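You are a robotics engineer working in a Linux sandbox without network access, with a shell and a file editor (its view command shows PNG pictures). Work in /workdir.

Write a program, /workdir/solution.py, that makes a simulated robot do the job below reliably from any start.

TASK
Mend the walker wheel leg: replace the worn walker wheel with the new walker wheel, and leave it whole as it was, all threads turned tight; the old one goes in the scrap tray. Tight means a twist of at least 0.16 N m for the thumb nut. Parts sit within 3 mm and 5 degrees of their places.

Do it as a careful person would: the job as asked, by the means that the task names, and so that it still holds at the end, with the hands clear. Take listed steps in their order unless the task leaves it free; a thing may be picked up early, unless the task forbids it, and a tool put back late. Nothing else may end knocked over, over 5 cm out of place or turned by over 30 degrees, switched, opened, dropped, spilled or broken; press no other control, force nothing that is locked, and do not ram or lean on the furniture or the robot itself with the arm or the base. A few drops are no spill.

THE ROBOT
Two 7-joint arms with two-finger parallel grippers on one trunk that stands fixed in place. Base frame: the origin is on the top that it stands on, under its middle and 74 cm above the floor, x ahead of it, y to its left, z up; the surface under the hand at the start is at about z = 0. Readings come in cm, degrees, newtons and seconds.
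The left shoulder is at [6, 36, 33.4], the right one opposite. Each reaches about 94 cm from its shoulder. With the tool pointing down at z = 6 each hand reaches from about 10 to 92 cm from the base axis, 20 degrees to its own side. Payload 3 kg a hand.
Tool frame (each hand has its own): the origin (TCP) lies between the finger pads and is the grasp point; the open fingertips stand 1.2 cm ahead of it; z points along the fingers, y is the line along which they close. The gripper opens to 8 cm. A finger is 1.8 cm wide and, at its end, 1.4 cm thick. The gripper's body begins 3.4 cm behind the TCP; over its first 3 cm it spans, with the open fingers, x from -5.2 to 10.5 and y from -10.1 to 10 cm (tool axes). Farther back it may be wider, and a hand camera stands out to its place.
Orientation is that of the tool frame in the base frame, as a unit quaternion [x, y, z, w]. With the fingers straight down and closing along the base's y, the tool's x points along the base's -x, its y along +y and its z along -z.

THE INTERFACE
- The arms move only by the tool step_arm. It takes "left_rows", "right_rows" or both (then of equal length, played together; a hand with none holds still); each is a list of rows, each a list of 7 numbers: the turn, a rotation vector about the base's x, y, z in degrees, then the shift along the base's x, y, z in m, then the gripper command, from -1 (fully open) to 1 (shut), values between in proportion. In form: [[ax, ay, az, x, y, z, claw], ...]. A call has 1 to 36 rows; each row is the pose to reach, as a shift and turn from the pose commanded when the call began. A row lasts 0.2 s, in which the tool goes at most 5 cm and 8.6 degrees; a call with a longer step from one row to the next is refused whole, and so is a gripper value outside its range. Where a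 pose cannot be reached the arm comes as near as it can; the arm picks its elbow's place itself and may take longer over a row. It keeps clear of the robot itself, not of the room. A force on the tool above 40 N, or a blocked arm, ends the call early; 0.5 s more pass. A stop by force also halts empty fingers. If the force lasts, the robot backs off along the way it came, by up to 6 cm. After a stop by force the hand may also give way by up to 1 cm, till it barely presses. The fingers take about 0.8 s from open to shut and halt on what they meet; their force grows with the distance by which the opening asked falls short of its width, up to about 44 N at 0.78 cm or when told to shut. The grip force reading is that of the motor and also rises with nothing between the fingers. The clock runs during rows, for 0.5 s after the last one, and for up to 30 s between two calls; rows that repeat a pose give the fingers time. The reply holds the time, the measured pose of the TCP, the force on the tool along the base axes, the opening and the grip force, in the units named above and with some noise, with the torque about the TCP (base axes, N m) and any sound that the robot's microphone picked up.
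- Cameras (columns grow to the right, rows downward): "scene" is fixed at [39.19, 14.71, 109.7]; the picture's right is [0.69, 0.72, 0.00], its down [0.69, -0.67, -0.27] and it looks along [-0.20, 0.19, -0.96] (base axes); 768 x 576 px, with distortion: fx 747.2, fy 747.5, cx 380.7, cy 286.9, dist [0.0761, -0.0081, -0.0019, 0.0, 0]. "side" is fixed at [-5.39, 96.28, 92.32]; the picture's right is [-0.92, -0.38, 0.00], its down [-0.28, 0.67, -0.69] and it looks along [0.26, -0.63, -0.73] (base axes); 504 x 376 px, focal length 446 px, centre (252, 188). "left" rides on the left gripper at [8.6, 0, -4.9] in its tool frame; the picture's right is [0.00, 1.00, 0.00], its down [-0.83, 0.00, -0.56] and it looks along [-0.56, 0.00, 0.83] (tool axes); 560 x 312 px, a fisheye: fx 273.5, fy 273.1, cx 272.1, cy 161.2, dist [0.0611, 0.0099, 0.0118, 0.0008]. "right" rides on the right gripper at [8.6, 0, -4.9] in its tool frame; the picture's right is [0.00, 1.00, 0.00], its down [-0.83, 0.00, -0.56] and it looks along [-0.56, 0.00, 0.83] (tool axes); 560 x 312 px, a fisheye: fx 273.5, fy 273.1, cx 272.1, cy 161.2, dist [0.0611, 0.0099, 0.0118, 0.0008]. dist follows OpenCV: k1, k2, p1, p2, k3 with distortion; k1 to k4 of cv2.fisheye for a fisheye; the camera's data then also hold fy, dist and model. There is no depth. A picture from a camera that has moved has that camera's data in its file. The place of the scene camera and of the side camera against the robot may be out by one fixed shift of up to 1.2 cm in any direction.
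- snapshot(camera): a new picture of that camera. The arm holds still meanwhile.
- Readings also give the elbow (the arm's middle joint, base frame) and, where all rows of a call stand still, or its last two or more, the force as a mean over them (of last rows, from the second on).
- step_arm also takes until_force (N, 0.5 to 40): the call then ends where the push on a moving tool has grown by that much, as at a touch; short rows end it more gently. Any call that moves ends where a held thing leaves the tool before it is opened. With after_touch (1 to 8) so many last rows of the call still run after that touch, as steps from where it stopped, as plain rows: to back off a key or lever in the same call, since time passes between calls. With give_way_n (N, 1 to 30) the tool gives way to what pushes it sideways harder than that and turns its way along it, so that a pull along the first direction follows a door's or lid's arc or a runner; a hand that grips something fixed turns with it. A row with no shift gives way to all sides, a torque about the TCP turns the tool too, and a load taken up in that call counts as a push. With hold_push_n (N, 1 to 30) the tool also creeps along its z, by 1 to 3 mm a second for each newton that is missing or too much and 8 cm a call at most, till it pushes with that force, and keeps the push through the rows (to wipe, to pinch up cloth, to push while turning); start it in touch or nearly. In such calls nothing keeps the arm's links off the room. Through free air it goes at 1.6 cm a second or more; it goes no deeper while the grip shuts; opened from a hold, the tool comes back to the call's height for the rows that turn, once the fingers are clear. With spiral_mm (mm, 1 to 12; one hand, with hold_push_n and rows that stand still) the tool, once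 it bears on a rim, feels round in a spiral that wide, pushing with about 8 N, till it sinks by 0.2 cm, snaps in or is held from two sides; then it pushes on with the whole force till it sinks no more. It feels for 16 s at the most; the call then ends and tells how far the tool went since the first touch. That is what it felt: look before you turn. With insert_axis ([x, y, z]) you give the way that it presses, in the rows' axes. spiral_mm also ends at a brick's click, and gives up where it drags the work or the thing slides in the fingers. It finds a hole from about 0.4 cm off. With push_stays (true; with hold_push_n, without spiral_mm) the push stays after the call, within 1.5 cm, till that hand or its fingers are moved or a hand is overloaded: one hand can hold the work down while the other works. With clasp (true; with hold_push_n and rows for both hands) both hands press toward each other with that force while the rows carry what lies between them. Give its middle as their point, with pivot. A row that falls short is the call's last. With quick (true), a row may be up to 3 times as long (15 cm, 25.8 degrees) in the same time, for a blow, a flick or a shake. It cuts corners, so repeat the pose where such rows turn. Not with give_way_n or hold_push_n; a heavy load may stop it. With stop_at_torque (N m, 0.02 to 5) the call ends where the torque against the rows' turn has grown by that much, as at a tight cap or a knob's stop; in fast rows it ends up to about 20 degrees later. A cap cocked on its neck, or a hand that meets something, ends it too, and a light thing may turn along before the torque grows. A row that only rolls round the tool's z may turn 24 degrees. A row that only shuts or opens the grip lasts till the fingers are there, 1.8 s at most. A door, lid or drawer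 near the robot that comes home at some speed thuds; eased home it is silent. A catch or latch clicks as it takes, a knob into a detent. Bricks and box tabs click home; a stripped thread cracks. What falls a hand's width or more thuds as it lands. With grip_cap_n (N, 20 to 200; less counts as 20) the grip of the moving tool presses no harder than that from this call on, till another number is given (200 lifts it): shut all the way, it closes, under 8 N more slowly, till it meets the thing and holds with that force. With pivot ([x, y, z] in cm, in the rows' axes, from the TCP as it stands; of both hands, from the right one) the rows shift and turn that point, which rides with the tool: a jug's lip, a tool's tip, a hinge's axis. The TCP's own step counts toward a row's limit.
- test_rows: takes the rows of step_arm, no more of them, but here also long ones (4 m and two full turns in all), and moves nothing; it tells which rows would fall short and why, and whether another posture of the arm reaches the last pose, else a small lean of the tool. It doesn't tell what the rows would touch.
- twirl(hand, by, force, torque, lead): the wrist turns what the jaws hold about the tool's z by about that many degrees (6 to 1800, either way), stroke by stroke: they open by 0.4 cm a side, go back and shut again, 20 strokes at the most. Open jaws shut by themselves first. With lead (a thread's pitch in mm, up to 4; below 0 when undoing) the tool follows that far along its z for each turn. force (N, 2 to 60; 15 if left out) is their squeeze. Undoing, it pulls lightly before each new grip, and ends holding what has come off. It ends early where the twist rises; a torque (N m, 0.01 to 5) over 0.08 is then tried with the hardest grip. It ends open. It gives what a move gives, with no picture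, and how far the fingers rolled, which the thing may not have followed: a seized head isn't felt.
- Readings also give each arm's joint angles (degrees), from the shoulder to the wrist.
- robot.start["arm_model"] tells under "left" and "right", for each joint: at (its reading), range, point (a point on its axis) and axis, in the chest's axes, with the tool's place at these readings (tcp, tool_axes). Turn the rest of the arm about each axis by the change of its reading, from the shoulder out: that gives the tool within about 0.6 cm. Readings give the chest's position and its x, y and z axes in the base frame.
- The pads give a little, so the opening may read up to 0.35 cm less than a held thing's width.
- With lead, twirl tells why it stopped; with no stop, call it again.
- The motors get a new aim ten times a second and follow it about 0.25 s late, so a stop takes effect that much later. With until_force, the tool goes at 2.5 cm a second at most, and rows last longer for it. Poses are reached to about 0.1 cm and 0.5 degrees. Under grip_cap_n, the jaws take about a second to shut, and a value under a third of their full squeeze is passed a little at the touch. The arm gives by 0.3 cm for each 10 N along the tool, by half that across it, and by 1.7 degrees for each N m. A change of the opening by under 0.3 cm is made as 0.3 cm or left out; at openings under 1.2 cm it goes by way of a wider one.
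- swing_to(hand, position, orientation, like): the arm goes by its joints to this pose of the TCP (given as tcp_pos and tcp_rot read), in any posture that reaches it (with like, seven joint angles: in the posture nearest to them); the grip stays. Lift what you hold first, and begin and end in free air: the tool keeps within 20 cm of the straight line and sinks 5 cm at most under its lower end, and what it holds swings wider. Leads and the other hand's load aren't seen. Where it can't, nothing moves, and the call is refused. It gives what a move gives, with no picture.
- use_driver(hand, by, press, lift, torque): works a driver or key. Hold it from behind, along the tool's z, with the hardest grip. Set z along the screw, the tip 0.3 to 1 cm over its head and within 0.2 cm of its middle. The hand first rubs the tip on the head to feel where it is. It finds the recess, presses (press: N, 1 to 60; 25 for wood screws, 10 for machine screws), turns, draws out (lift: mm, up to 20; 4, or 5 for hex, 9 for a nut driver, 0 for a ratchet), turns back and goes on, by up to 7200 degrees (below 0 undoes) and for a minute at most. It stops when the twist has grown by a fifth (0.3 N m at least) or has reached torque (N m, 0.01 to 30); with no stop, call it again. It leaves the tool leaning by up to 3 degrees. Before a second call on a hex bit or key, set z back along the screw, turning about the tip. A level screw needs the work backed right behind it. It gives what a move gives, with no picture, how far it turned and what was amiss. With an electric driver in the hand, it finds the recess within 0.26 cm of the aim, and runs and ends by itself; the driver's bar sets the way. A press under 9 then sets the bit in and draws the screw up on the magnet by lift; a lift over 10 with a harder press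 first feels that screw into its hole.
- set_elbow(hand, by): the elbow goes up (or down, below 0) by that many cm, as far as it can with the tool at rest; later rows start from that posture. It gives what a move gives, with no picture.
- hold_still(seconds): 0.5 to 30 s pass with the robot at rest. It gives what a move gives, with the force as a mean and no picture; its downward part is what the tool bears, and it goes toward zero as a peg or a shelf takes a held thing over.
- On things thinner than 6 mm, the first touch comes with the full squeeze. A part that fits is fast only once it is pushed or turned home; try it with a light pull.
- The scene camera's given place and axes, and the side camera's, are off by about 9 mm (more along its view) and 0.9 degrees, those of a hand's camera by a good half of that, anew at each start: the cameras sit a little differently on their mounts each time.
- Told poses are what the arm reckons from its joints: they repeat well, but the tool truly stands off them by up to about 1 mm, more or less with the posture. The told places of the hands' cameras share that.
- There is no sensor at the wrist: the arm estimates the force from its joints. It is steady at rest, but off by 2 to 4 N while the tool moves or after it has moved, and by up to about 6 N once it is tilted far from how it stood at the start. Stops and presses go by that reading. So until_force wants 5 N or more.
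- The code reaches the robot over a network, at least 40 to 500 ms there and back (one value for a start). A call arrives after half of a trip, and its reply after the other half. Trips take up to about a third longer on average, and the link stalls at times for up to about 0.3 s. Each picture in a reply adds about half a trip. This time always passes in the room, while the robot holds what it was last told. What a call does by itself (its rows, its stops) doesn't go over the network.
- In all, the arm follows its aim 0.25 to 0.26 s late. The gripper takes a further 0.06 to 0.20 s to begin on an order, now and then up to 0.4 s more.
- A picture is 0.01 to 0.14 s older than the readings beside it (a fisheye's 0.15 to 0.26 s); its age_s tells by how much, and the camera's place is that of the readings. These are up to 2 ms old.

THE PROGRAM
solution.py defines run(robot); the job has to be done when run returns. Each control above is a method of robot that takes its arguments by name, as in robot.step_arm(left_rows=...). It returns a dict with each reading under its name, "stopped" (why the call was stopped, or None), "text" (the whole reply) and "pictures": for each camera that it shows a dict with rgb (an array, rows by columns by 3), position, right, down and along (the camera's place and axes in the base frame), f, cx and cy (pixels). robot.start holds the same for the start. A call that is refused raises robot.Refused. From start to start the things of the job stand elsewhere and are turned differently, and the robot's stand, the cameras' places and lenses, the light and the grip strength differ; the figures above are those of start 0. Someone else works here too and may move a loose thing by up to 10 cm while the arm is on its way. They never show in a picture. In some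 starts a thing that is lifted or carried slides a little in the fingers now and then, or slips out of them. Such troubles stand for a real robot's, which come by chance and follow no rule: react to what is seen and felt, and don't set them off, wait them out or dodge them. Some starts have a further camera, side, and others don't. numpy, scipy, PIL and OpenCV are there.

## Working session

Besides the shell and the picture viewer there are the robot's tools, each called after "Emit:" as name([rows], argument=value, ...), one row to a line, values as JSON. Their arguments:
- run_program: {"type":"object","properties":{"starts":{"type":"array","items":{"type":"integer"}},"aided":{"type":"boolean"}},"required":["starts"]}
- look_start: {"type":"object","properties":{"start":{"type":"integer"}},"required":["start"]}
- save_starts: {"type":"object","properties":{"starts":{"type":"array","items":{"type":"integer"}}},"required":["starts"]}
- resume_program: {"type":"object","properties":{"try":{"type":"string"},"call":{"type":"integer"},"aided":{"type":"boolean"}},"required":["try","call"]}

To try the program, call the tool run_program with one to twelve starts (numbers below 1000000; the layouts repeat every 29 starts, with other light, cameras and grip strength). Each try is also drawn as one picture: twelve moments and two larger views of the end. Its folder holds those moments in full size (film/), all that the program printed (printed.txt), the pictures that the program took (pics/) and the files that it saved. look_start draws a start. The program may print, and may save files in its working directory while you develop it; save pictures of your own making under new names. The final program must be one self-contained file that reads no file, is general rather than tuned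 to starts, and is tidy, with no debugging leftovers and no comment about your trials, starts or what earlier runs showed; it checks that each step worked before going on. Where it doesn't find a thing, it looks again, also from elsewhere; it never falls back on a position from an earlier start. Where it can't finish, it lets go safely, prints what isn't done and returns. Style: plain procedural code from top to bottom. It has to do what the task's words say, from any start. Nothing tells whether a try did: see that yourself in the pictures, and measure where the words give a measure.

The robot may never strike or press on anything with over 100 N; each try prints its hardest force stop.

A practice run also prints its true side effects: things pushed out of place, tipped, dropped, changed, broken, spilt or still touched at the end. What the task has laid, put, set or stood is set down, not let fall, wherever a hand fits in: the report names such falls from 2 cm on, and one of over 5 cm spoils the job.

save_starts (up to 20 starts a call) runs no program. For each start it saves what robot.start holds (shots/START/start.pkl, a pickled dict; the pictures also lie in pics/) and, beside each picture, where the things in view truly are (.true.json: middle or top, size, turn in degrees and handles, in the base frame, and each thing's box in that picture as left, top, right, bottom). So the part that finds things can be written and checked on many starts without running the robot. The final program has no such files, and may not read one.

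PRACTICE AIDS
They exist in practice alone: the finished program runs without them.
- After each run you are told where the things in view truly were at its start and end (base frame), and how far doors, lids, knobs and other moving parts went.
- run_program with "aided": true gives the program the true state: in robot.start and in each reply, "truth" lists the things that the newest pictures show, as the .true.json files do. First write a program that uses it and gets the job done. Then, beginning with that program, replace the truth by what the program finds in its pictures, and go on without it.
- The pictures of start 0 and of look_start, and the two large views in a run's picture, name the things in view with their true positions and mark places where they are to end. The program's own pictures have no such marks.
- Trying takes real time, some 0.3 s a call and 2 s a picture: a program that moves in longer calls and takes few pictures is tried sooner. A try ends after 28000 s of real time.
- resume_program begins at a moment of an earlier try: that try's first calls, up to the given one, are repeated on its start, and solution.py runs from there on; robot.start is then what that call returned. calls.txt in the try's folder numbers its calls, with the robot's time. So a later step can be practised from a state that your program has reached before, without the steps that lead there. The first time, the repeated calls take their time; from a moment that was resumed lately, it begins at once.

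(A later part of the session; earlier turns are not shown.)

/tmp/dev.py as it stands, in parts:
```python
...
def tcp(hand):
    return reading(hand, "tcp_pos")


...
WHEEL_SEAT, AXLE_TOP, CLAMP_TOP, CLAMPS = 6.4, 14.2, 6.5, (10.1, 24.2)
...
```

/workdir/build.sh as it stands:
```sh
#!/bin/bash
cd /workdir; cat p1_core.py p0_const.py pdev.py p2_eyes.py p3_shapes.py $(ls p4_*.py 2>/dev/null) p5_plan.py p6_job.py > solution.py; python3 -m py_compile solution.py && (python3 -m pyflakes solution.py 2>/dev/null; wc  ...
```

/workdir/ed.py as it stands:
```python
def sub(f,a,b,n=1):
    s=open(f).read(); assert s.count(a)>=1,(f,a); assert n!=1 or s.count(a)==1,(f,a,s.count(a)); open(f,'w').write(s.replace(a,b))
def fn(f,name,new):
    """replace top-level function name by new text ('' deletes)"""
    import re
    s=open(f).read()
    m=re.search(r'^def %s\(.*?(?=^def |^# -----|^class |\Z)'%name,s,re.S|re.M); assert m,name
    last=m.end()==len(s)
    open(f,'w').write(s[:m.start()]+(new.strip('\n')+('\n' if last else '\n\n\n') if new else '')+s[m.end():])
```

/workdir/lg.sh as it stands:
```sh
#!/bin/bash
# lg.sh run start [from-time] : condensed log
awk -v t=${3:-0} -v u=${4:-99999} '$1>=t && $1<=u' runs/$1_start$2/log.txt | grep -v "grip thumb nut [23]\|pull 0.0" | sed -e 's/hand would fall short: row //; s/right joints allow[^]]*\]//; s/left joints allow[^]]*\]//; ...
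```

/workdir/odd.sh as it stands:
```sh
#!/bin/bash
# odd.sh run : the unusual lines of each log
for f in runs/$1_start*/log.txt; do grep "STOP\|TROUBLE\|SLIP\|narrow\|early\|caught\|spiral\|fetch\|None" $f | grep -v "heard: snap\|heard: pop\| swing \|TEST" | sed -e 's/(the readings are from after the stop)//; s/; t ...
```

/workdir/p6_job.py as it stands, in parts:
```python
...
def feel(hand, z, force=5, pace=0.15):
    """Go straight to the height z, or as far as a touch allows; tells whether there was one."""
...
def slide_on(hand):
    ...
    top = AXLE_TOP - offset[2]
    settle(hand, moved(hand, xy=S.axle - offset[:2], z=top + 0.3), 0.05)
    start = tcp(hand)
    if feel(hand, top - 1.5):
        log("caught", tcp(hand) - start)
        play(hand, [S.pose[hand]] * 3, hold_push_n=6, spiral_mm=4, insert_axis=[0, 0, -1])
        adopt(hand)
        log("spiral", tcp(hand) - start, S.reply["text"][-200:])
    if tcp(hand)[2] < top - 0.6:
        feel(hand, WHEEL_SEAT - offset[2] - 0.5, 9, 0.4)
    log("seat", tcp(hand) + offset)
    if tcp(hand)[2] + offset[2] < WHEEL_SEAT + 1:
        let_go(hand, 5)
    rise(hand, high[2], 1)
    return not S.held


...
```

Emit:
run_program(starts=[198,199,200,201,202,203,204,205,206,207,208,209])

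```text
start 198: the program ran to its end; ended at 598 s after 330 calls; force stops 0; side effects: none; picture: runs/049_start198/film.png
truly, at the start (base frame, cm): new walker wheel middle [5.9, -18.8, 1.7], turned 86.0 degrees; spacer bush middle [36.0, 4.0, 10.5], turned -90.0 degrees; axle washer middle [36.0, 4.0, 11.3], turned -90.0 degrees; thumb nut middle [36.0, 4.0, 12.2], turned -90.0 degrees; axle cap middle [36.0, 4.0, 14.1], turned -90.0 degrees; worn walker wheel middle [36.0, 4.0, 8.1], turned -90.0 degrees; scrap top [40.6, -22.2, 0.4], turned -105.0 degrees; wheel leaflet middle [57.7, 18.2, 13.3], turned -95.0 degrees; scrap tray middle [40.6, -22.2, 1.8], turned -105.0 degrees; knurled knob middle [41.0, -41.0, 1.0], turned -90.0 degrees
truly, at the end (base frame, cm): new walker wheel middle [36.0, 4.0, 8.1], turned 89.0 degrees; spacer bush middle [36.0, 4.0, 10.5], turned -106.0 degrees; axle washer middle [36.0, 4.1, 11.3], turned -92.0 degrees; thumb nut middle [36.0, 4.0, 12.2], turned -71.0 degrees; axle cap middle [36.0, 4.0, 14.1], turned -73.0 degrees; worn walker wheel middle [40.4, -22.2, 2.1], turned -87.0 degrees; scrap top [40.6, -22.2, 0.4], turned -105.0 degrees; wheel leaflet middle [57.7, 18.2, 13.3], turned -95.0 degrees; peg board middle [23.5, 20.0, 0.9], turned -90.0 degrees; scrap tray middle [40.6, -22.2, 1.8], turned -105.0 degrees
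Done.

start 199: the program ran to its end; ended at 588 s after 334 calls; force stops 0; side effects: none; picture: runs/049_start199/film.png
truly, at the start (base frame, cm): new walker wheel middle [15.5, -8.1, 1.7], turned -127.0 degrees; spacer bush middle [36.0, 14.0, 10.5], turned -90.0 degrees; axle washer middle [36.0, 14.0, 11.3], turned -90.0 degrees; thumb nut middle [36.0, 14.0, 12.2], turned -90.0 degrees; axle cap middle [36.0, 14.0, 14.1], turned -90.0 degrees; worn walker wheel middle [36.0, 14.0, 8.1], turned -90.0 degrees; scrap top [39.9, -12.7, 0.4], turned -119.0 degrees; wheel leaflet middle [58.2, 23.9, 13.3], turned -92.0 degrees
truly, at the end (base frame, cm): new walker wheel middle [36.1, 14.0, 8.1], turned -129.0 degrees; spacer bush middle [36.0, 13.9, 10.5], turned -90.0 degrees; axle washer middle [36.0, 14.1, 11.3], turned 83.0 degrees; thumb nut middle [36.0, 14.0, 12.2], turned -114.0 degrees; axle cap middle [36.0, 14.0, 14.1], turned -120.0 degrees; worn walker wheel middle [40.0, -12.7, 2.1], turned -95.0 degrees; scrap top [39.9, -12.7, 0.4], turned -119.0 degrees; wheel leaflet middle [58.2, 23.9, 13.3], turned -92.0 degrees; peg board middle [23.5, 30.0, 0.9], turned -90.0 degrees; scrap tray middle [39.9, -12.7, 1.8], turned -119.0 degrees
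Done.

start 200: the program ran to its end; ended at 659 s after 378 calls; force stops 1, the hardest at 40 N; side effects: none; picture: runs/049_start200/film.png
truly, at the start (base frame, cm): new walker wheel middle [19.5, -14.9, 1.7], turned 172.0 degrees; spacer bush middle [36.0, 4.0, 10.5], turned -90.0 degrees; axle washer middle [36.0, 4.0, 11.3], turned -90.0 degrees; thumb nut middle [36.0, 4.0, 12.2], turned -90.0 degrees; axle cap middle [36.0, 4.0, 14.1], turned -90.0 degrees; worn walker wheel middle [36.0, 4.0, 8.1], turned -90.0 degrees; scrap top [39.0, -14.6, 0.4], turned 7.0 degrees; wheel leaflet middle [61.9, 14.5, 13.3], turned -90.0 degrees; scrap tray middle [39.0, -14.6, 1.8], turned 7.0 degrees; knurled knob middle [41.0, -41.0, 1.0], turned -90.0 degrees
truly, at the end (base frame, cm): new walker wheel middle [36.0, 4.0, 8.1], turned -129.0 degrees; spacer bush middle [36.0, 4.1, 10.5], turned -91.0 degrees; axle washer middle [36.0, 4.1, 11.3], turned 89.0 degrees; thumb nut middle [36.0, 4.0, 12.2], turned -62.0 degrees; axle cap middle [36.0, 4.0, 14.1], turned -94.0 degrees; worn walker wheel middle [38.8, -14.6, 2.1], turned -90.0 degrees; scrap top [39.0, -14.6, 0.4], turned 7.0 degrees; scrap tray middle [39.0, -14.6, 1.8], turned 7.0 degrees; wheel leaflet middle [61.9, 14.5, 13.3], turned -90.0 degrees; peg board middle [23.5, 20.0, 0.9], turned -90.0 degrees
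Done.

start 201: the program ran to its end; ended at 737 s after 415 calls; force stops 0; side effects: none; picture: runs/049_start201/film.png
truly, at the start (base frame, cm): new walker wheel middle [15.5, -9.0, 1.7], turned -154.0 degrees; spacer bush middle [36.0, 4.0, 10.5], turned -90.0 degrees; axle washer middle [36.0, 4.0, 11.3], turned -90.0 degrees; thumb nut middle [36.0, 4.0, 12.2], turned -90.0 degrees; axle cap middle [36.0, 4.0, 14.1], turned -90.0 degrees; worn walker wheel middle [36.0, 4.0, 8.1], turned -90.0 degrees; scrap top [52.6, -12.1, 0.4], turned -105.0 degrees; wheel leaflet middle [54.9, 26.6, 13.3], turned -91.0 degrees; scrap tray middle [52.6, -12.1, 1.8], turned -105.0 degrees; tablet stand middle [78.1, 41.7, 54.5], turned 85.0 degrees; peg board middle [23.5, 20.0, 0.9], turned -90.0 degrees
truly, at the end (base frame, cm): new walker wheel middle [36.0, 4.0, 8.1], turned -152.0 degrees; spacer bush middle [36.0, 4.0, 10.5], turned 102.0 degrees; axle washer middle [36.1, 4.0, 11.3], turned -151.0 degrees; thumb nut middle [36.0, 4.0, 12.2], turned 25.0 degrees; axle cap middle [36.0, 4.0, 14.1], turned 75.0 degrees; worn walker wheel middle [52.5, -12.2, 2.1], turned -46.0 degrees; scrap top [52.6, -12.1, 0.4], turned -105.0 degrees; peg board middle [23.5, 20.0, 0.9], turned -90.0 degrees; wheel leaflet middle [54.9, 26.6, 13.3], turned -91.0 degrees; scrap tray middle [52.6, -12.1, 1.8], turned -105.0 degrees
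Done.

start 202: the program ran to its end; ended at 579 s after 341 calls; force stops 0; side effects: none; picture: runs/049_start202/film.png
truly, at the start (base frame, cm): new walker wheel middle [17.8, -5.8, 1.7], turned 72.0 degrees; spacer bush middle [36.0, 4.0, 10.5], turned -90.0 degrees; axle washer middle [36.0, 4.0, 11.3], turned -90.0 degrees; thumb nut middle [36.0, 4.0, 12.2], turned -90.0 degrees; axle cap middle [36.0, 4.0, 14.1], turned -90.0 degrees; worn walker wheel middle [36.0, 4.0, 8.1], turned -90.0 degrees; scrap top [39.5, -14.6, 0.4], turned -116.0 degrees; wheel leaflet middle [57.5, 26.0, 13.3], turned -101.0 degrees; scrap tray middle [39.5, -14.6, 1.8], turned -116.0 degrees; knurled knob middle [41.0, -41.0, 1.0], turned -90.0 degrees; peg board middle [23.5, 20.0, 0.9], turned -90.0 degrees
truly, at the end (base frame, cm): new walker wheel middle [36.0, 4.0, 8.1], turned 77.0 degrees; spacer bush middle [36.0, 4.1, 10.5], turned -91.0 degrees; axle washer middle [36.0, 4.1, 11.3], turned -91.0 degrees; thumb nut middle [36.0, 4.0, 12.2], turned 165.0 degrees; axle cap middle [36.0, 4.0, 14.1], turned 75.0 degrees; worn walker wheel middle [39.5, -14.6, 2.1], turned -81.0 degrees; scrap top [39.5, -14.6, 0.4], turned -116.0 degrees; scrap tray middle [39.5, -14.6, 1.8], turned -116.0 degrees; peg board middle [23.5, 20.0, 0.9], turned -90.0 degrees; wheel leaflet middle [57.5, 26.0, 13.3], turned -101.0 degrees
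Done.

start 203: the program ran to its end; ended at 579 s after 325 calls; force stops 0; side effects: none; picture: runs/049_start203/film.png
truly, at the start (base frame, cm): new walker wheel middle [4.1, 16.4, 1.7], turned 166.0 degrees; spacer bush middle [31.0, 39.0, 10.5], turned -90.0 degrees; axle washer middle [31.0, 39.0, 11.3], turned -90.0 degrees; thumb nut middle [31.0, 39.0, 12.2], turned -90.0 degrees; axle cap middle [31.0, 39.0, 14.1], turned -90.0 degrees; worn walker wheel middle [31.0, 39.0, 8.1], turned -90.0 degrees; scrap top [25.8, 19.0, 0.4], turned -177.0 degrees; wheel leaflet middle [53.4, 54.6, 13.3], turned -99.0 degrees; peg board middle [18.5, 55.0, 0.9], turned -90.0 degrees; knurled knob middle [36.0, -6.0, 1.0], turned -90.0 degrees
truly, at the end (base frame, cm): new walker wheel middle [31.1, 39.0, 8.1], turned 146.0 degrees; spacer bush middle [31.0, 39.0, 10.5], turned 30.0 degrees; axle washer middle [31.0, 39.1, 11.3], turned -86.0 degrees; thumb nut middle [31.0, 39.0, 12.2], turned 135.0 degrees; axle cap middle [31.0, 39.0, 14.1], turned -90.0 degrees; worn walker wheel middle [26.0, 18.9, 2.1], turned -92.0 degrees; scrap top [25.8, 19.0, 0.4], turned -177.0 degrees; wheel leaflet middle [53.4, 54.6, 13.3], turned -99.0 degrees; scrap tray middle [25.8, 19.0, 1.8], turned -177.0 degrees; peg board middle [18.5, 55.0, 0.9], turned -90.0 degrees
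Done.

start 204: the program ran to its end; ended at 715 s after 388 calls; force stops 0; side effects: none; picture: runs/049_start204/film.png
truly, at the start (base frame, cm): new walker wheel middle [23.4, -24.7, 1.7], turned 158.0 degrees; spacer bush middle [36.0, 4.0, 10.5], turned -90.0 degrees; axle washer middle [36.0, 4.0, 11.3], turned -90.0 degrees; thumb nut middle [36.0, 4.0, 12.2], turned -90.0 degrees; axle cap middle [36.0, 4.0, 14.1], turned -90.0 degrees; worn walker wheel middle [36.0, 4.0, 8.1], turned -90.0 degrees; scrap top [21.2, -3.2, 0.4], turned -83.0 degrees; wheel leaflet middle [58.1, 14.7, 13.3], turned -84.0 degrees
truly, at the end (base frame, cm): new walker wheel middle [36.0, 3.9, 8.1], turned -120.0 degrees; spacer bush middle [36.0, 4.1, 10.5], turned -14.0 degrees; axle washer middle [36.0, 4.1, 11.3], turned -91.0 degrees; thumb nut middle [36.0, 4.0, 12.2], turned -154.0 degrees; axle cap middle [36.0, 4.0, 14.1], turned -24.0 degrees; worn walker wheel middle [21.2, -3.2, 2.1], turned -108.0 degrees; scrap top [21.2, -3.2, 0.4], turned -83.0 degrees; wheel leaflet middle [58.1, 14.7, 13.3], turned -84.0 degrees; scrap tray middle [21.2, -3.2, 1.8], turned -83.0 degrees; peg board middle [23.5, 20.0, 0.9], turned -90.0 degrees
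Done.

start 205: the program ran to its end; ended at 688 s after 409 calls; force stops 0; side effects: none; picture: runs/049_start205/film.png
truly, at the start (base frame, cm): new walker wheel middle [24.0, 8.3, 1.7], turned -161.0 degrees; spacer bush middle [36.0, 14.0, 10.5], turned -90.0 degrees; axle washer middle [36.0, 14.0, 11.3], turned -90.0 degrees; thumb nut middle [36.0, 14.0, 12.2], turned -90.0 degrees; axle cap middle [36.0, 14.0, 14.1], turned -90.0 degrees; worn walker wheel middle [36.0, 14.0, 8.1], turned -90.0 degrees; scrap top [38.2, -12.6, 0.4], turned -109.0 degrees; wheel leaflet middle [56.3, 25.7, 13.3], turned -96.0 degrees; scrap tray middle [38.2, -12.6, 1.8], turned -109.0 degrees
truly, at the end (base frame, cm): new walker wheel middle [36.0, 14.0, 8.1], turned -160.0 degrees; spacer bush middle [36.0, 14.0, 10.5], turned -167.0 degrees; axle washer middle [36.0, 14.1, 11.3], turned -92.0 degrees; thumb nut middle [36.0, 14.0, 12.2], turned 167.0 degrees; axle cap middle [36.0, 14.0, 14.1], turned -75.0 degrees; worn walker wheel middle [38.4, -12.5, 2.1], turned -89.0 degrees; scrap top [38.3, -12.6, 0.4], turned -109.0 degrees; wheel leaflet middle [56.3, 25.7, 13.3], turned -96.0 degrees; peg board middle [23.5, 30.0, 0.9], turned -90.0 degrees; scrap tray middle [38.3, -12.6, 1.8], turned -109.0 degrees
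Done.

start 206: the program ran to its end; ended at 674 s after 343 calls; force stops 0; side effects: none; picture: runs/049_start206/film.png
truly, at the start (base frame, cm): new walker wheel middle [3.6, 17.5, 1.7], turned 146.0 degrees; spacer bush middle [31.0, 19.0, 10.5], turned -90.0 degrees; axle washer middle [31.0, 19.0, 11.3], turned -90.0 degrees; thumb nut middle [31.0, 19.0, 12.2], turned -90.0 degrees; axle cap middle [31.0, 19.0, 14.1], turned -90.0 degrees; worn walker wheel middle [31.0, 19.0, 8.1], turned -90.0 degrees; scrap top [35.1, -1.8, 0.4], turned -107.0 degrees; wheel leaflet middle [53.5, 33.1, 13.3], turned -93.0 degrees; scrap tray middle [35.1, -1.8, 1.8], turned -107.0 degrees
truly, at the end (base frame, cm): new walker wheel middle [31.1, 19.0, 8.1], turned 88.0 degrees; spacer bush middle [31.1, 19.0, 10.5], turned -110.0 degrees; axle washer middle [31.0, 19.1, 11.3], turned 88.0 degrees; thumb nut middle [31.0, 19.0, 12.2], turned 7.0 degrees; axle cap middle [31.0, 19.0, 14.1], turned -91.0 degrees; worn walker wheel middle [35.1, -1.9, 2.1], turned -87.0 degrees; scrap top [35.1, -1.8, 0.4], turned -107.0 degrees; wheel leaflet middle [53.5, 33.1, 13.3], turned -93.0 degrees; peg board middle [18.5, 35.0, 0.9], turned -90.0 degrees; scrap tray middle [35.1, -1.8, 1.8], turned -107.0 degrees
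Done.

start 207: the program ran to its end; ended at 703 s after 329 calls; force stops 0; side effects: none; picture: runs/049_start207/film.png
truly, at the start (base frame, cm): new walker wheel middle [16.3, -5.3, 1.7], turned -31.0 degrees; spacer bush middle [36.0, 14.0, 10.5], turned -90.0 degrees; axle washer middle [36.0, 14.0, 11.3], turned -90.0 degrees; thumb nut middle [36.0, 14.0, 12.2], turned -90.0 degrees; axle cap middle [36.0, 14.0, 14.1], turned -90.0 degrees; worn walker wheel middle [36.0, 14.0, 8.1], turned -90.0 degrees; scrap top [37.8, -2.9, 0.4], turned 102.0 degrees; wheel leaflet middle [59.6, 24.7, 13.3], turned -90.0 degrees; peg board middle [23.5, 30.0, 0.9], turned -90.0 degrees
truly, at the end (base frame, cm): new walker wheel middle [35.9, 14.0, 8.1], turned -34.0 degrees; spacer bush middle [36.0, 14.1, 10.5], turned -77.0 degrees; axle washer middle [36.0, 14.1, 11.3], turned -97.0 degrees; thumb nut middle [36.0, 14.0, 12.2], turned -117.0 degrees; axle cap middle [36.0, 14.0, 14.1], turned -93.0 degrees; worn walker wheel middle [37.8, -3.0, 2.1], turned -113.0 degrees; scrap top [37.8, -2.9, 0.4], turned 102.0 degrees; wheel leaflet middle [59.6, 24.7, 13.3], turned -90.0 degrees; scrap tray middle [37.8, -2.9, 1.8], turned 102.0 degrees; peg board middle [23.5, 30.0, 0.9], turned -90.0 degrees
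Done.

start 208: the program ran to its end; ended at 687 s after 363 calls; force stops 0; side effects: none; picture: runs/049_start208/film.png
truly, at the start (base frame, cm): new walker wheel middle [20.4, -20.2, 1.7], turned -116.0 degrees; spacer bush middle [36.0, 4.0, 10.5], turned -90.0 degrees; axle washer middle [36.0, 4.0, 11.3], turned -90.0 degrees; thumb nut middle [36.0, 4.0, 12.2], turned -90.0 degrees; axle cap middle [36.0, 4.0, 14.1], turned -90.0 degrees; worn walker wheel middle [36.0, 4.0, 8.1], turned -90.0 degrees; scrap top [45.2, -15.3, 0.4], turned -65.0 degrees; wheel leaflet middle [57.8, 21.7, 13.3], turned -80.0 degrees; scrap tray middle [45.2, -15.3, 1.8], turned -65.0 degrees; peg board middle [23.5, 20.0, 0.9], turned -90.0 degrees; knurled knob middle [41.0, -41.0, 1.0], turned -90.0 degrees; tablet stand middle [78.1, 41.7, 54.5], turned 85.0 degrees
truly, at the end (base frame, cm): new walker wheel middle [36.0, 4.0, 8.1], turned -38.0 degrees; spacer bush middle [36.0, 4.0, 10.5], turned -91.0 degrees; axle washer middle [36.0, 4.0, 11.3], turned -92.0 degrees; thumb nut middle [36.0, 4.0, 12.2], turned -78.0 degrees; axle cap middle [36.0, 4.0, 14.1], turned -73.0 degrees; worn walker wheel middle [45.2, -15.2, 2.1], turned -85.0 degrees; scrap top [45.2, -15.3, 0.4], turned -65.0 degrees; wheel leaflet middle [57.8, 21.7, 13.3], turned -80.0 degrees; peg board middle [23.5, 20.0, 0.9], turned -90.0 degrees; scrap tray middle [45.2, -15.3, 1.8], turned -65.0 degrees
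Done.

start 209: the program ran to its end; ended at 686 s after 374 calls; force stops 0; side effects: none; picture: runs/049_start209/film.png
truly, at the start (base frame, cm): new walker wheel middle [8.2, -18.1, 1.7], turned -55.0 degrees; spacer bush middle [36.0, -6.0, 10.5], turned -90.0 degrees; axle washer middle [36.0, -6.0, 11.3], turned -90.0 degrees; thumb nut middle [36.0, -6.0, 12.2], turned -90.0 degrees; axle cap middle [36.0, -6.0, 14.1], turned -90.0 degrees; worn walker wheel middle [36.0, -6.0, 8.1], turned -90.0 degrees; scrap top [52.4, -27.3, 0.4], turned -94.0 degrees; wheel leaflet middle [55.4, 4.5, 13.3], turned -89.0 degrees; scrap tray middle [52.4, -27.3, 1.8], turned -94.0 degrees; knurled knob middle [41.0, -51.0, 1.0], turned -90.0 degrees
truly, at the end (base frame, cm): new walker wheel middle [36.0, -6.0, 8.1], turned -49.0 degrees; spacer bush middle [36.0, -6.0, 10.5], turned 0.0 degrees; axle washer middle [36.0, -5.9, 11.3], turned -90.0 degrees; thumb nut middle [36.0, -6.0, 12.2], turned 143.0 degrees; axle cap middle [36.0, -6.0, 14.1], turned 72.0 degrees; worn walker wheel middle [52.5, -27.3, 2.1], turned 116.0 degrees; scrap top [52.4, -27.3, 0.4], turned -94.0 degrees; wheel leaflet middle [55.4, 4.5, 13.3], turned -89.0 degrees; peg board middle [23.5, 10.0, 0.9], turned -90.0 degrees; scrap tray middle [52.4, -27.3, 1.8], turned -94.0 degrees
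Done.
```

```bash
cd /workdir; W=190 ./odd.sh 049; cp p*.py bak8/
```

```text
200  218 STOP out of reach ['right hand out of reach, approached as far as the arm can: row 4 (row 4: the arm would meet the other arm; short by 0.7 cm and 0.0 degrees)', ] [16.06 16. 20.49] 4.3
200  294 fit new wheel None right [ 27.48 -15. 12.75 32.3 34. ] [ 19.48 -15. 3.75 32.3 34. ]
200  354 STOP stopped in row 17 (left hand): the force on the tool passed its limit at 40 N [, 'stops so far: 1, the hardest at 40 N'] [36.01 4.01 10.22] 2.74
201  371 fetch spacer [ 27.09 0.21 1.55 179.78 47. ] 0.0 [27.09 0.23 1.5 ]
206  311 narrow robot 2.49 -0.01 3.24
206  311 narrow robot 2.26 -0.24 23.44
209  376 STOP out of reach ["right hand out of reach, approached as far as the arm can: row 3 (row 3: the arm would meet the robot's body; short by 0.8 cm and 0.0 degrees)", ] [14.33 -3.81 4.11]
209  377 STOP out of reach ["right hand out of reach, approached as far as the arm can: row 1 (row 1: the arm would meet the robot's body; short by 1.0 cm and 0.0 degrees)", ] [14.33 -3.8 4.12] 
209  378 STOP out of reach ["right hand out of reach, approached as far as the arm can: row 1 (row 1: the arm would meet the robot's body; short by 1.0 cm and 0.0 degrees)", ] [14.33 -3.8 4.12] 
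209  379 STOP out of reach ["right hand out of reach, approached as far as the arm can: row 1 (row 1: the arm would meet the robot's body; short by 1.0 cm and 0.0 degrees)", ] [14.33 -3.8 4.12] 
209  380 STOP out of reach ["right hand out of reach, approached as far as the arm can: row 1 (row 1: the arm would meet the robot's body; short by 1.0 cm and 0.0 degrees)", ] [14.33 -3.8 4.12] 
209  381 STOP out of reach ["right hand out of reach, approached as far as the arm can: row 2 (row 2: the arm would meet the robot's body; short by 0.5 cm and 0.0 degrees)", ] [14.33 -3.8 4.12] 
```

```bash
cd /workdir && W=170 ./lg.sh 049 200 200 380; grep -h "passed its limit" runs/04[0-9]*/log.txt runs/03[6-9]*/log.txt | sed 's/(the readings.*N.\]//' | cut -c1-170
```

```text
 215 parked washer [16.09 16.02 1.31] [184.03 0. ] 7 0
 218 STOP out of reach ['right hand out of reach, approached as far as the arm can: row 4 (row 4: the other arm; 0.7 cm and 0.0 d)', ""] [16.06 16. 20.49] 4.34
 223 swing [ 40.3 -31.7 4.1 142.4 2.2 69.5 -1.9] None
 232 grip spacer 1.88 [36.1 3.99 11.25]
 253 parked spacer [ 54.1 -13.98 1.46] [24.96 -0.14] 5.5 0
 257 tray 0.98 [ 38.88 -14.64 7.5 ]
 257 search tray [ 38.88 -14.64 0. ] [ 38.88 -14.64 7.5 ]
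 264 wheel worn wheel 0.94 [36.08 4. 8.65]
 264 fit worn wheel [36.08 3.97 8.65 0.22 -0.04] right [36.08 4. 19.15 78.05 34. ] [36.08 4. 10.15 78.05 34. ]
 270 grip worn wheel 2.88 [36.08 4.01 10.11]
 277 held wheel 0.58 [-0.02 0.01 -0.03 0.23 -0.15]
 284 laid [ 38.87 -14.64 0.36] [ 38.88 -14.64 0.4 ]
 287 wheel worn wheel 0.95 [ 38.88 -14.64 2.65]
 287 in tray [ 38.88 -14.64 0.4 ] [ 39.04 -14.64 7.5 ]
 294 wheel new wheel 0.2 [ 21.28 -12.2 2.25]
 294 fit new wheel None right [ 27.48 -15. 12.75 32.3 34. ] [ 19.48 -15. 3.75 32.3 34. ]
 298 wheel new wheel 0.89 [ 23.48 -22.8 2.25]
 298 search new wheel [ 19.48 -15. 0. ] [ 23.48 -22.8 0. ]
 326 mount left [ 0.03 0.1 -0.71 0.21 0.3 -0.49 38.79 -14.59] 0.3 [0.96 0.93 0.95 0.95 0.95]
 332 wheel new wheel 0.51 [ 23.48 -22.8 2.25]
 332 fit new wheel [ 23.43 -22.71 2.24 -0.73 -0.97] left [ 31.48 -22.8 12.75 -218.45 34. ] [ 23.48 -22.8 3.75 -218.45 34. ]
 337 grip new wheel 2.84 [ 23.48 -22.73 3.72]
 346 held wheel 0.58 [-0.03 -0.02 -0.02 -0.06 -0.5 ]
 354 STOP stopped in row 17 (left hand): the force on the tool passed its limit at 40 N ; ["", 'stops so far: 1, the hardest at 40 N'] [36.01 4.01 10.22] 2.74
 356 seat [35.99 3.99 6.46]
 359 mounted [35.96 3.95 8.72 0.25 -0.57]
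 376 part spacer 0.84 [ 54.08 -14.01 0.7 ]
 376 fit spacer [ 54.11 -13.99 0. 0. 0. ] 0.73 0.01 [ 54.11 -13.98 1.2 24.58 0. ]
 202 STOP stopped in row 11 (right hand): the force on the tool passed its limit at 40 N  [35.98 14.02 13.78] 2.9
 471 STOP stopped in row 6 (right hand): the force on the tool passed its limit at 40 N  [ 3.92 12.25  1.27] 4.32
 251 STOP stopped in row 12 (right hand): the force on the tool passed its limit at 40 N  [36.    8.98 13.76] 3.0
 214 STOP stopped in row 8 (right hand): the force on the tool passed its limit at 42 N  [36.39  3.92 14.11] 1.54
 354 STOP stopped in row 17 (left hand): the force on the tool passed its limit at 40 N  [36.01  4.01 10.22] 2.74
 424 STOP stopped in row 2 (right hand): the force on the tool passed its limit at 46 N  [36.26  4.32 18.7 ] 2.7
  88 STOP stopped in row 2 (right hand): the force on the tool passed its limit at 40 N  [30.96  9.03 12.93] 2.92
1128 STOP stopped in row 1 (right hand): the force on the tool passed its limit at 40 N  [ 9.04 13.91  1.3 ] 3.04
 217 STOP stopped in row 12 (right hand): the force on the tool passed its limit at 40 N  [48.62 -2.43 16.14] 2.64
```

```bash
cd /workdir && grep "SLIP" runs/0[1-4]*/log.txt | sed 's/runs.//; s/.log.txt//' | cut -c1-100
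```

```text
016_start35: 151 SLIP thumb nut [35.92 -5.97 16.55]
016_start35: 201 SLIP washer [36.02 -5.98 14.9 ]
021_start24: 267 SLIP thumb nut [21.9  -8.02  4.01]
021_start35: 224 SLIP washer [36.01 -5.93 14.65]
022_start23: 162 SLIP thumb nut [ 45.08 -14.28  10.83]
025_start72: 516 SLIP thumb nut [12.   10.9   7.17]
025_start82: 178 SLIP thumb nut [19.14 11.07 10.11]
025_start87: 554 SLIP washer [48.97 19.12 10.58]
025_start96: 572 SLIP thumb nut [17.01 -5.05  7.14]
032_start127: 350 SLIP spacer [15.95 14.03  7.15]
032_start132: 478 SLIP spacer [28.32 -1.67 14.28]
032_start23: 439 SLIP washer [27.53  3.41 13.11]
032_start23: 474 SLIP washer [14.25  6.91  7.6 ]
032_start24: 410 SLIP thumb nut [11.76  9.82  7.2 ]
032_start35: 208 SLIP washer [ 34.87 -18.06  16.62]
035_start134: 192 SLIP washer [14.8  14.31  8.28]
035_start134: 435 SLIP thumb nut [23.92 -1.95  7.56]
035_start138: 589 SLIP thumb nut [22.14 10.24 18.66]
035_start142: 697 SLIP axle cap [22.69  1.79 16.16]
035_start143: 367 SLIP washer [33.81 -9.97  6.96]
036_start128: 287 SLIP worn wheel [40.4  -8.54 22.64]
036_start134: 251 SLIP worn wheel [45.48 -7.91 12.66]
036_start134: 278 SLIP new wheel [35.96 14.09 22.95]
036_start134: 438 SLIP new wheel [36.01 14.02 11.59]
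036_start134: 460 SLIP new wheel [36.   14.04 13.99]
036_start134: 534 SLIP new wheel [35.93 14.05 20.15]
036_start134: 587 SLIP new wheel [36.01 13.92 11.6 ]
036_start135: 286 SLIP worn wheel [ 40.32 -20.5   22.6 ]
036_start135: 521 SLIP new wheel [36.12 -6.03 19.51]
036_start136: 274 SLIP worn wheel [35.87  4.02 19.12]
036_start136: 331 SLIP new wheel [35.89  3.92 19.47]
036_start137: 333 SLIP worn wheel [ 36.28 -17.67  12.65]
036_start137: 362 SLIP new wheel [16.96  2.15 12.73]
036_start138: 340 SLIP worn wheel [38.78  3.84 20.14]
036_start138: 505 SLIP new wheel [24.76 14.61 22.94]
036_start141: 326 SLIP worn wheel [36.87  3.   22.64]
036_start144: 298 SLIP worn wheel [38.87 -9.01 19.34]
036_start144: 330 SLIP new wheel [36.06  4.01 19.4 ]
040_start163: 211 SLIP thumb nut [27.92  2.    7.46]
040_start170: 181 SLIP thumb nut [35.93 13.9  16.59]
044_start182: 211 SLIP thumb nut [36.01  8.99 16.93]
044_start182: 865 SLIP washer [13.97  9.    7.58]
044_start197: 461 SLIP thumb nut [ 55.87 -17.16   7.18]
045_start182: 331 SLIP worn wheel [35.99  8.9  13.37]
048_start186: 214 SLIP washer [36.39  3.92 14.11]
048_start186: 465 SLIP thumb nut [ 39.93 -14.     7.21]
048_start192: 286 SLIP worn wheel [35.98 14.06 13.61]
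```

```bash
cd /workdir && for f in p0_const.py p1_core.py p5_plan.py p6_job.py; do diff bak7/$f $f; done; awk '$1>=315 && $1<=365' runs/045_start182/log.txt | cut -c1-200; grep -h "grip worn wheel\|fit worn" runs/04[4589]*/log.txt | cut -c1-75 | paste - - | awk '{print}' | cut -c1-140
```

```text
30c30,31
<         S.blocks["robot"] += [block(shoulder[:2], (-8, 0), (0, 0), (-9, 14), 7.3), post(shoulder, 7, 21),
---
>         S.blocks["robot"] += [block(shoulder[:2], (-13, 1), (-8.5, 8.5), (-9, 5), 1.3),
>                               block(shoulder[:2], (-8, 0), (0, 0), (-9, 14), 7.3), post(shoulder, 7, 21),
52c52
<     if stopped or abs(width - 2 * radius) > 0.35:
---
>     if stopped or not -0.4 < width - 2 * radius < 0.17:
302c302,303
<             if score > 0.45 and len(pics) > 1:
---
>             expected = np.linalg.norm(guess[:2] - S.place[name][:2]) < 3
>             if score > (0.42 if expected else 0.5) and len(pics) > 1:
425c426
<     """Take hold of a part that sits on the axle; tells whether it is there."""
---
>     """Take hold of a part that sits on the axle, from up to three sides; tells whether it is there."""
427,432c428,434
<     travel(hand, [[over_axle(hand, 19)]], 2 * part.radius + 1.6)
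<     settle(hand, over_axle(hand, 16.6), 0.06)
<     feel(hand, (S.nut if name == "thumb nut" else part.seat) + part.tips + TIP, 8, 0.5)
<     if grip(hand, name, part.radius):
<         return True
<     rise(hand, 19)
---
>     for side in np.outer((0, 60, -60), [0, 0, 0, 1, 0]):
>         travel(hand, [[over_axle(hand, 19) + side]], 2 * part.radius + 1.6)
>         settle(hand, over_axle(hand, 16.6) + side, 0.06)
>         feel(hand, (S.nut if name == "thumb nut" else part.seat) + part.tips + TIP, 8, 0.5)
>         if grip(hand, name, part.radius):
>             return True
>         rise(hand, 19)
584a587,592
> def sidestep(place):
>     """The shift with which a wheel is lifted from place, so that its tyre cannot catch on the foot of an arm."""
>     away = min((place[:2] - S.arm[hand]["point"][0][:2] for hand in HANDS), key=np.linalg.norm)
>     return unit(away) * np.clip(2 * (17.5 - np.linalg.norm(away)), 0, 3)
> 
> 
593c601,602
<         options = [pose + [[ahead, 0, lift, 0, 0], [0, 0, 3, 0, 0], [0] * 5] for pose in grips for ahead in aheads]
---
>         options = [pose + [[ahead, 0, lift, 0, 0], [*sidestep(place), 3, 0, 0], [0] * 5]
>                    for pose in grips for ahead in aheads]
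646c655
<             rise(hand, above[2], 1)
---
>             glide(hand, moved(hand, xy=v[:2] + sidestep(low), z=above[2]), 1)
 320 wheel worn wheel 0.91 [35.99  8.97  8.65]
 320 fit worn wheel [35.97  8.93  8.68  0.04  0.34] right [35.99  8.97 19.15 81.32 34.  ] [35.99  8.97 10.15 81.32 34.  ]
 329 grip worn wheel 2.93 [35.97  8.94 10.13]
 331 STOP stopped in row 5 (right hand): the held thing left the tool; the commanded pose is now the measured one ["right joints allow a turn about the tool's z of: [140.0, -220.0]"] [35.99  8.9  13.3
 331 SLIP worn wheel [35.99  8.9  13.37]
 338 tray 0.98 [ 35.55 -11.19  -4.75]
 338 search tray [ 35.71 -11.19   0.  ] [ 35.55 -11.19  -4.75]
 342 wheel worn wheel 0.93 [35.99  8.9   8.65]
 342 search worn wheel [35.99  8.9   0.  ] [35.99  8.9   6.4 ]
 347 wheel worn wheel 0.94 [35.99  8.9   8.65]
 347 fit worn wheel [35.98  8.91  8.69 -0.07  0.22] right [35.99  8.9  19.15 81.27 34.  ] [35.99  8.9  10.15 81.27 34.  ]
 356 grip worn wheel 2.89 [35.93  8.92 10.14]
 364 held wheel 0.5 [-0.03  0.04  0.04  0.62 -0.26]
 277 fit worn wheel [36.07  3.93  8.67 -0.05  0.27] right [36.05  3.95 19.1	 284 grip worn wheel 2.89 [36.07  3.93 10.14]
 336 fit worn wheel [35.93 14.02  8.68  0.16  0.2 ] right [35.93 14.05 19.1	 346 grip worn wheel 2.94 [35.92 14.01 10.12]
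 284 fit worn wheel [30.95 18.86  8.66  0.13  0.53] right [ 30.97  18.91  1	 293 grip worn wheel 2.9 [30.97 18.89 10.17]
 262 fit worn wheel [36.08 13.94  8.68  0.04  0.52] right [ 36.01  13.94  1	 269 grip worn wheel 2.87 [36.09 13.93 10.21]
 268 fit worn wheel [36.04  3.97  8.66  0.27  0.23] right [36.01  4.01 19.1	 276 grip worn wheel 2.89 [36.04  3.98 10.1 ]
 250 fit worn wheel [35.99 -6.05  8.65  0.09  0.2 ] right [ 35.95  -6.01  1	 256 grip worn wheel 2.92 [36.01 -6.05 10.16]
 253 fit worn wheel [36.09  3.99  8.66  0.01  0.2 ] right [36.08  4.   19.1	 261 grip worn wheel 2.91 [36.05  3.96 10.14]
 253 fit worn wheel [31.09 -1.02  8.67  0.45  0.51] right [31.05 -1.04 19.1	 262 grip worn wheel 2.93 [31.05 -0.96 10.12]
 302 fit worn wheel [35.95  4.02  8.66  0.4   0.43] right [35.93  4.07 19.1	 313 grip worn wheel 2.93 [35.97  4.02 10.13]
 264 fit worn wheel [35.94 -1.1   8.69  0.04  0.  ] right [35.95 -1.07 19.1	 272 grip worn wheel 2.83 [35.94 -1.05 10.16]
 287 fit worn wheel [36.03 -1.1   8.69 -0.21 -0.1 ] right [36.03 -1.1  19.1	 295 grip worn wheel 2.74 [36.08 -1.02 10.18]
 320 fit worn wheel [35.97  8.93  8.68  0.04  0.34] right [35.99  8.97 19.1	 329 grip worn wheel 2.93 [35.97  8.94 10.13]
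 347 fit worn wheel [35.98  8.91  8.69 -0.07  0.22] right [35.99  8.9  19.1	 356 grip worn wheel 2.89 [35.93  8.92 10.14]
 270 fit worn wheel [36.04  4.04  8.68 -0.02  0.17] right [36.04  4.07 19.1	 276 grip worn wheel 2.88 [36.04  4.05 10.21]
 296 fit worn wheel [35.96  3.99  8.65  0.31  0.02] right [35.93  4.02 19.1	 307 grip worn wheel 2.94 [35.94  3.98 10.15]
 294 fit worn wheel [35.99  3.83  8.7  -0.09  0.14] right [36.01  3.87 19.1	 303 grip worn wheel 2.9 [35.97  3.86 10.12]
 277 fit worn wheel [35.83  8.96  8.66  0.37  0.32] right [35.86  8.99 19.1	 284 grip worn wheel 2.91 [35.91  8.99 10.1 ]
 290 fit worn wheel [36.02  4.02  8.66  0.09  0.52] right [36.07  4.05 19.1	 297 grip worn wheel 2.9 [35.99  4.03 10.12]
 295 fit worn wheel [36.06 -0.96  8.67  0.02  0.29] right [36.04 -0.97 19.1	 303 grip worn wheel 2.83 [36.07 -0.95 10.18]
 269 fit worn wheel [35.96 -6.07  8.7   0.11  0.19] right [36.   -6.04 19.1	 276 grip worn wheel 2.91 [35.93 -6.07 10.14]
 274 fit worn wheel [36.06 14.05  8.65  0.44  0.06] right [36.03 14.06 19.1	 284 grip worn wheel 2.94 [36.06 14.04 10.1 ]
 300 fit worn wheel [36.08 14.1   8.68  0.28  0.07] right [36.18 14.06 19.1	 309 grip worn wheel 2.94 [36.03 14.07 10.2 ]
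 270 fit worn wheel [36.08 -6.11  8.67 -0.17  0.28] right [36.05 -6.04 19.1	 277 grip worn wheel 2.9 [36.11 -6.06 10.16]
 260 fit worn wheel [35.95  3.95  8.66  0.51  0.38] right [35.99  3.96 19.1	 266 grip worn wheel 2.9 [35.99  3.98 10.19]
 276 fit worn wheel [31.1   8.94  8.63  0.24  0.11] right [31.01  8.95 19.1	 283 grip worn wheel 2.85 [31.04  8.92 10.14]
 290 fit worn wheel [31.07 14.06  8.67 -0.06  0.34] right [31.01 14.07 19.1	 297 grip worn wheel 2.92 [31.06 14.04 10.16]
 267 fit worn wheel [35.84  3.96  8.73  0.23  0.32] right [35.86  3.94 19.1	 274 grip worn wheel 2.88 [35.89  3.98 10.14]
 257 fit worn wheel [35.91 13.92  8.59  0.18  0.49] right [35.94 14.   19.1	 263 grip worn wheel 2.95 [35.98 13.95 10.19]
 264 fit worn wheel [36.08  3.97  8.65  0.22 -0.04] right [36.08  4.   19.1	 270 grip worn wheel 2.88 [36.08  4.01 10.11]
 267 fit worn wheel [35.93  3.9   8.68  0.05 -0.04] right [35.96  3.93 19.1	 274 grip worn wheel 2.88 [35.95  3.89 10.11]
 248 fit worn wheel [35.99  4.    8.68  0.76  0.41] right [ 35.96   4.02  1	 255 grip worn wheel 2.82 [35.97  4.03 10.14]
 233 fit worn wheel [30.97 38.9   8.71 -0.99 -0.23] right [ 31.05  38.91  1	 239 grip worn wheel 2.9 [31.03 38.92 10.15]
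 269 fit worn wheel [36.    4.03  8.66  0.13  0.35] right [35.98  4.05 19.1	 276 grip worn wheel 2.89 [36.    4.03 10.14]
 253 fit worn wheel [35.98 13.86  8.68  0.46 -0.11] right [35.94 13.91 19.1	 259 grip worn wheel 2.94 [35.98 13.86 10.18]
 280 fit worn wheel [30.92 19.06  8.67 -0.29  0.04] right [ 30.92  19.05  1	 292 grip worn wheel 2.89 [30.93 19.07 10.18]
 305 fit worn wheel [35.87 13.98  8.65  0.01  0.62] right [35.9  14.04 19.1	 313 grip worn wheel 2.94 [35.9  13.98 10.25]
 279 fit worn wheel [35.91  3.91  8.66  0.33  0.47] right [35.9   3.97 19.1	 286 grip worn wheel 2.92 [35.94  3.93 10.14]
 258 fit worn wheel [35.92 -6.07  8.67  0.04  0.49] right [ 35.91  -6.    1	 265 grip worn wheel 2.88 [35.97 -6.07 10.13]
```

```bash
cd /workdir && python3 - <<'E'
from ed import *
sub('p6_job.py','''    if tcp(hand)[2] < top - 0.6:
        feel(hand, WHEEL_SEAT - offset[2] - 0.5, 9, 0.4)
''','''    if tcp(hand)[2] < top - 0.6 and not feel(hand, WHEEL_SEAT - offset[2] + 0.6, 9, 0.4):
        feel(hand, WHEEL_SEAT - offset[2] - 0.5, 9)
''')
E
./build.sh; grep -h " seat " runs/04[489]*/log.txt | awk '{print $NF}' | tr -d ']' | sort -n | tr '\n' ' '
```

```text
1632 solution.py
    6.33 6.34 6.34 6.34 6.34 6.34 6.35 6.35 6.35 6.36 6.36 6.37 6.37 6.38 6.38 6.38 6.38 6.38 6.38 6.39 6.39 6.41 6.42 6.42 6.42 6.42 6.43 6.44 6.45 6.46 6.78 
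```

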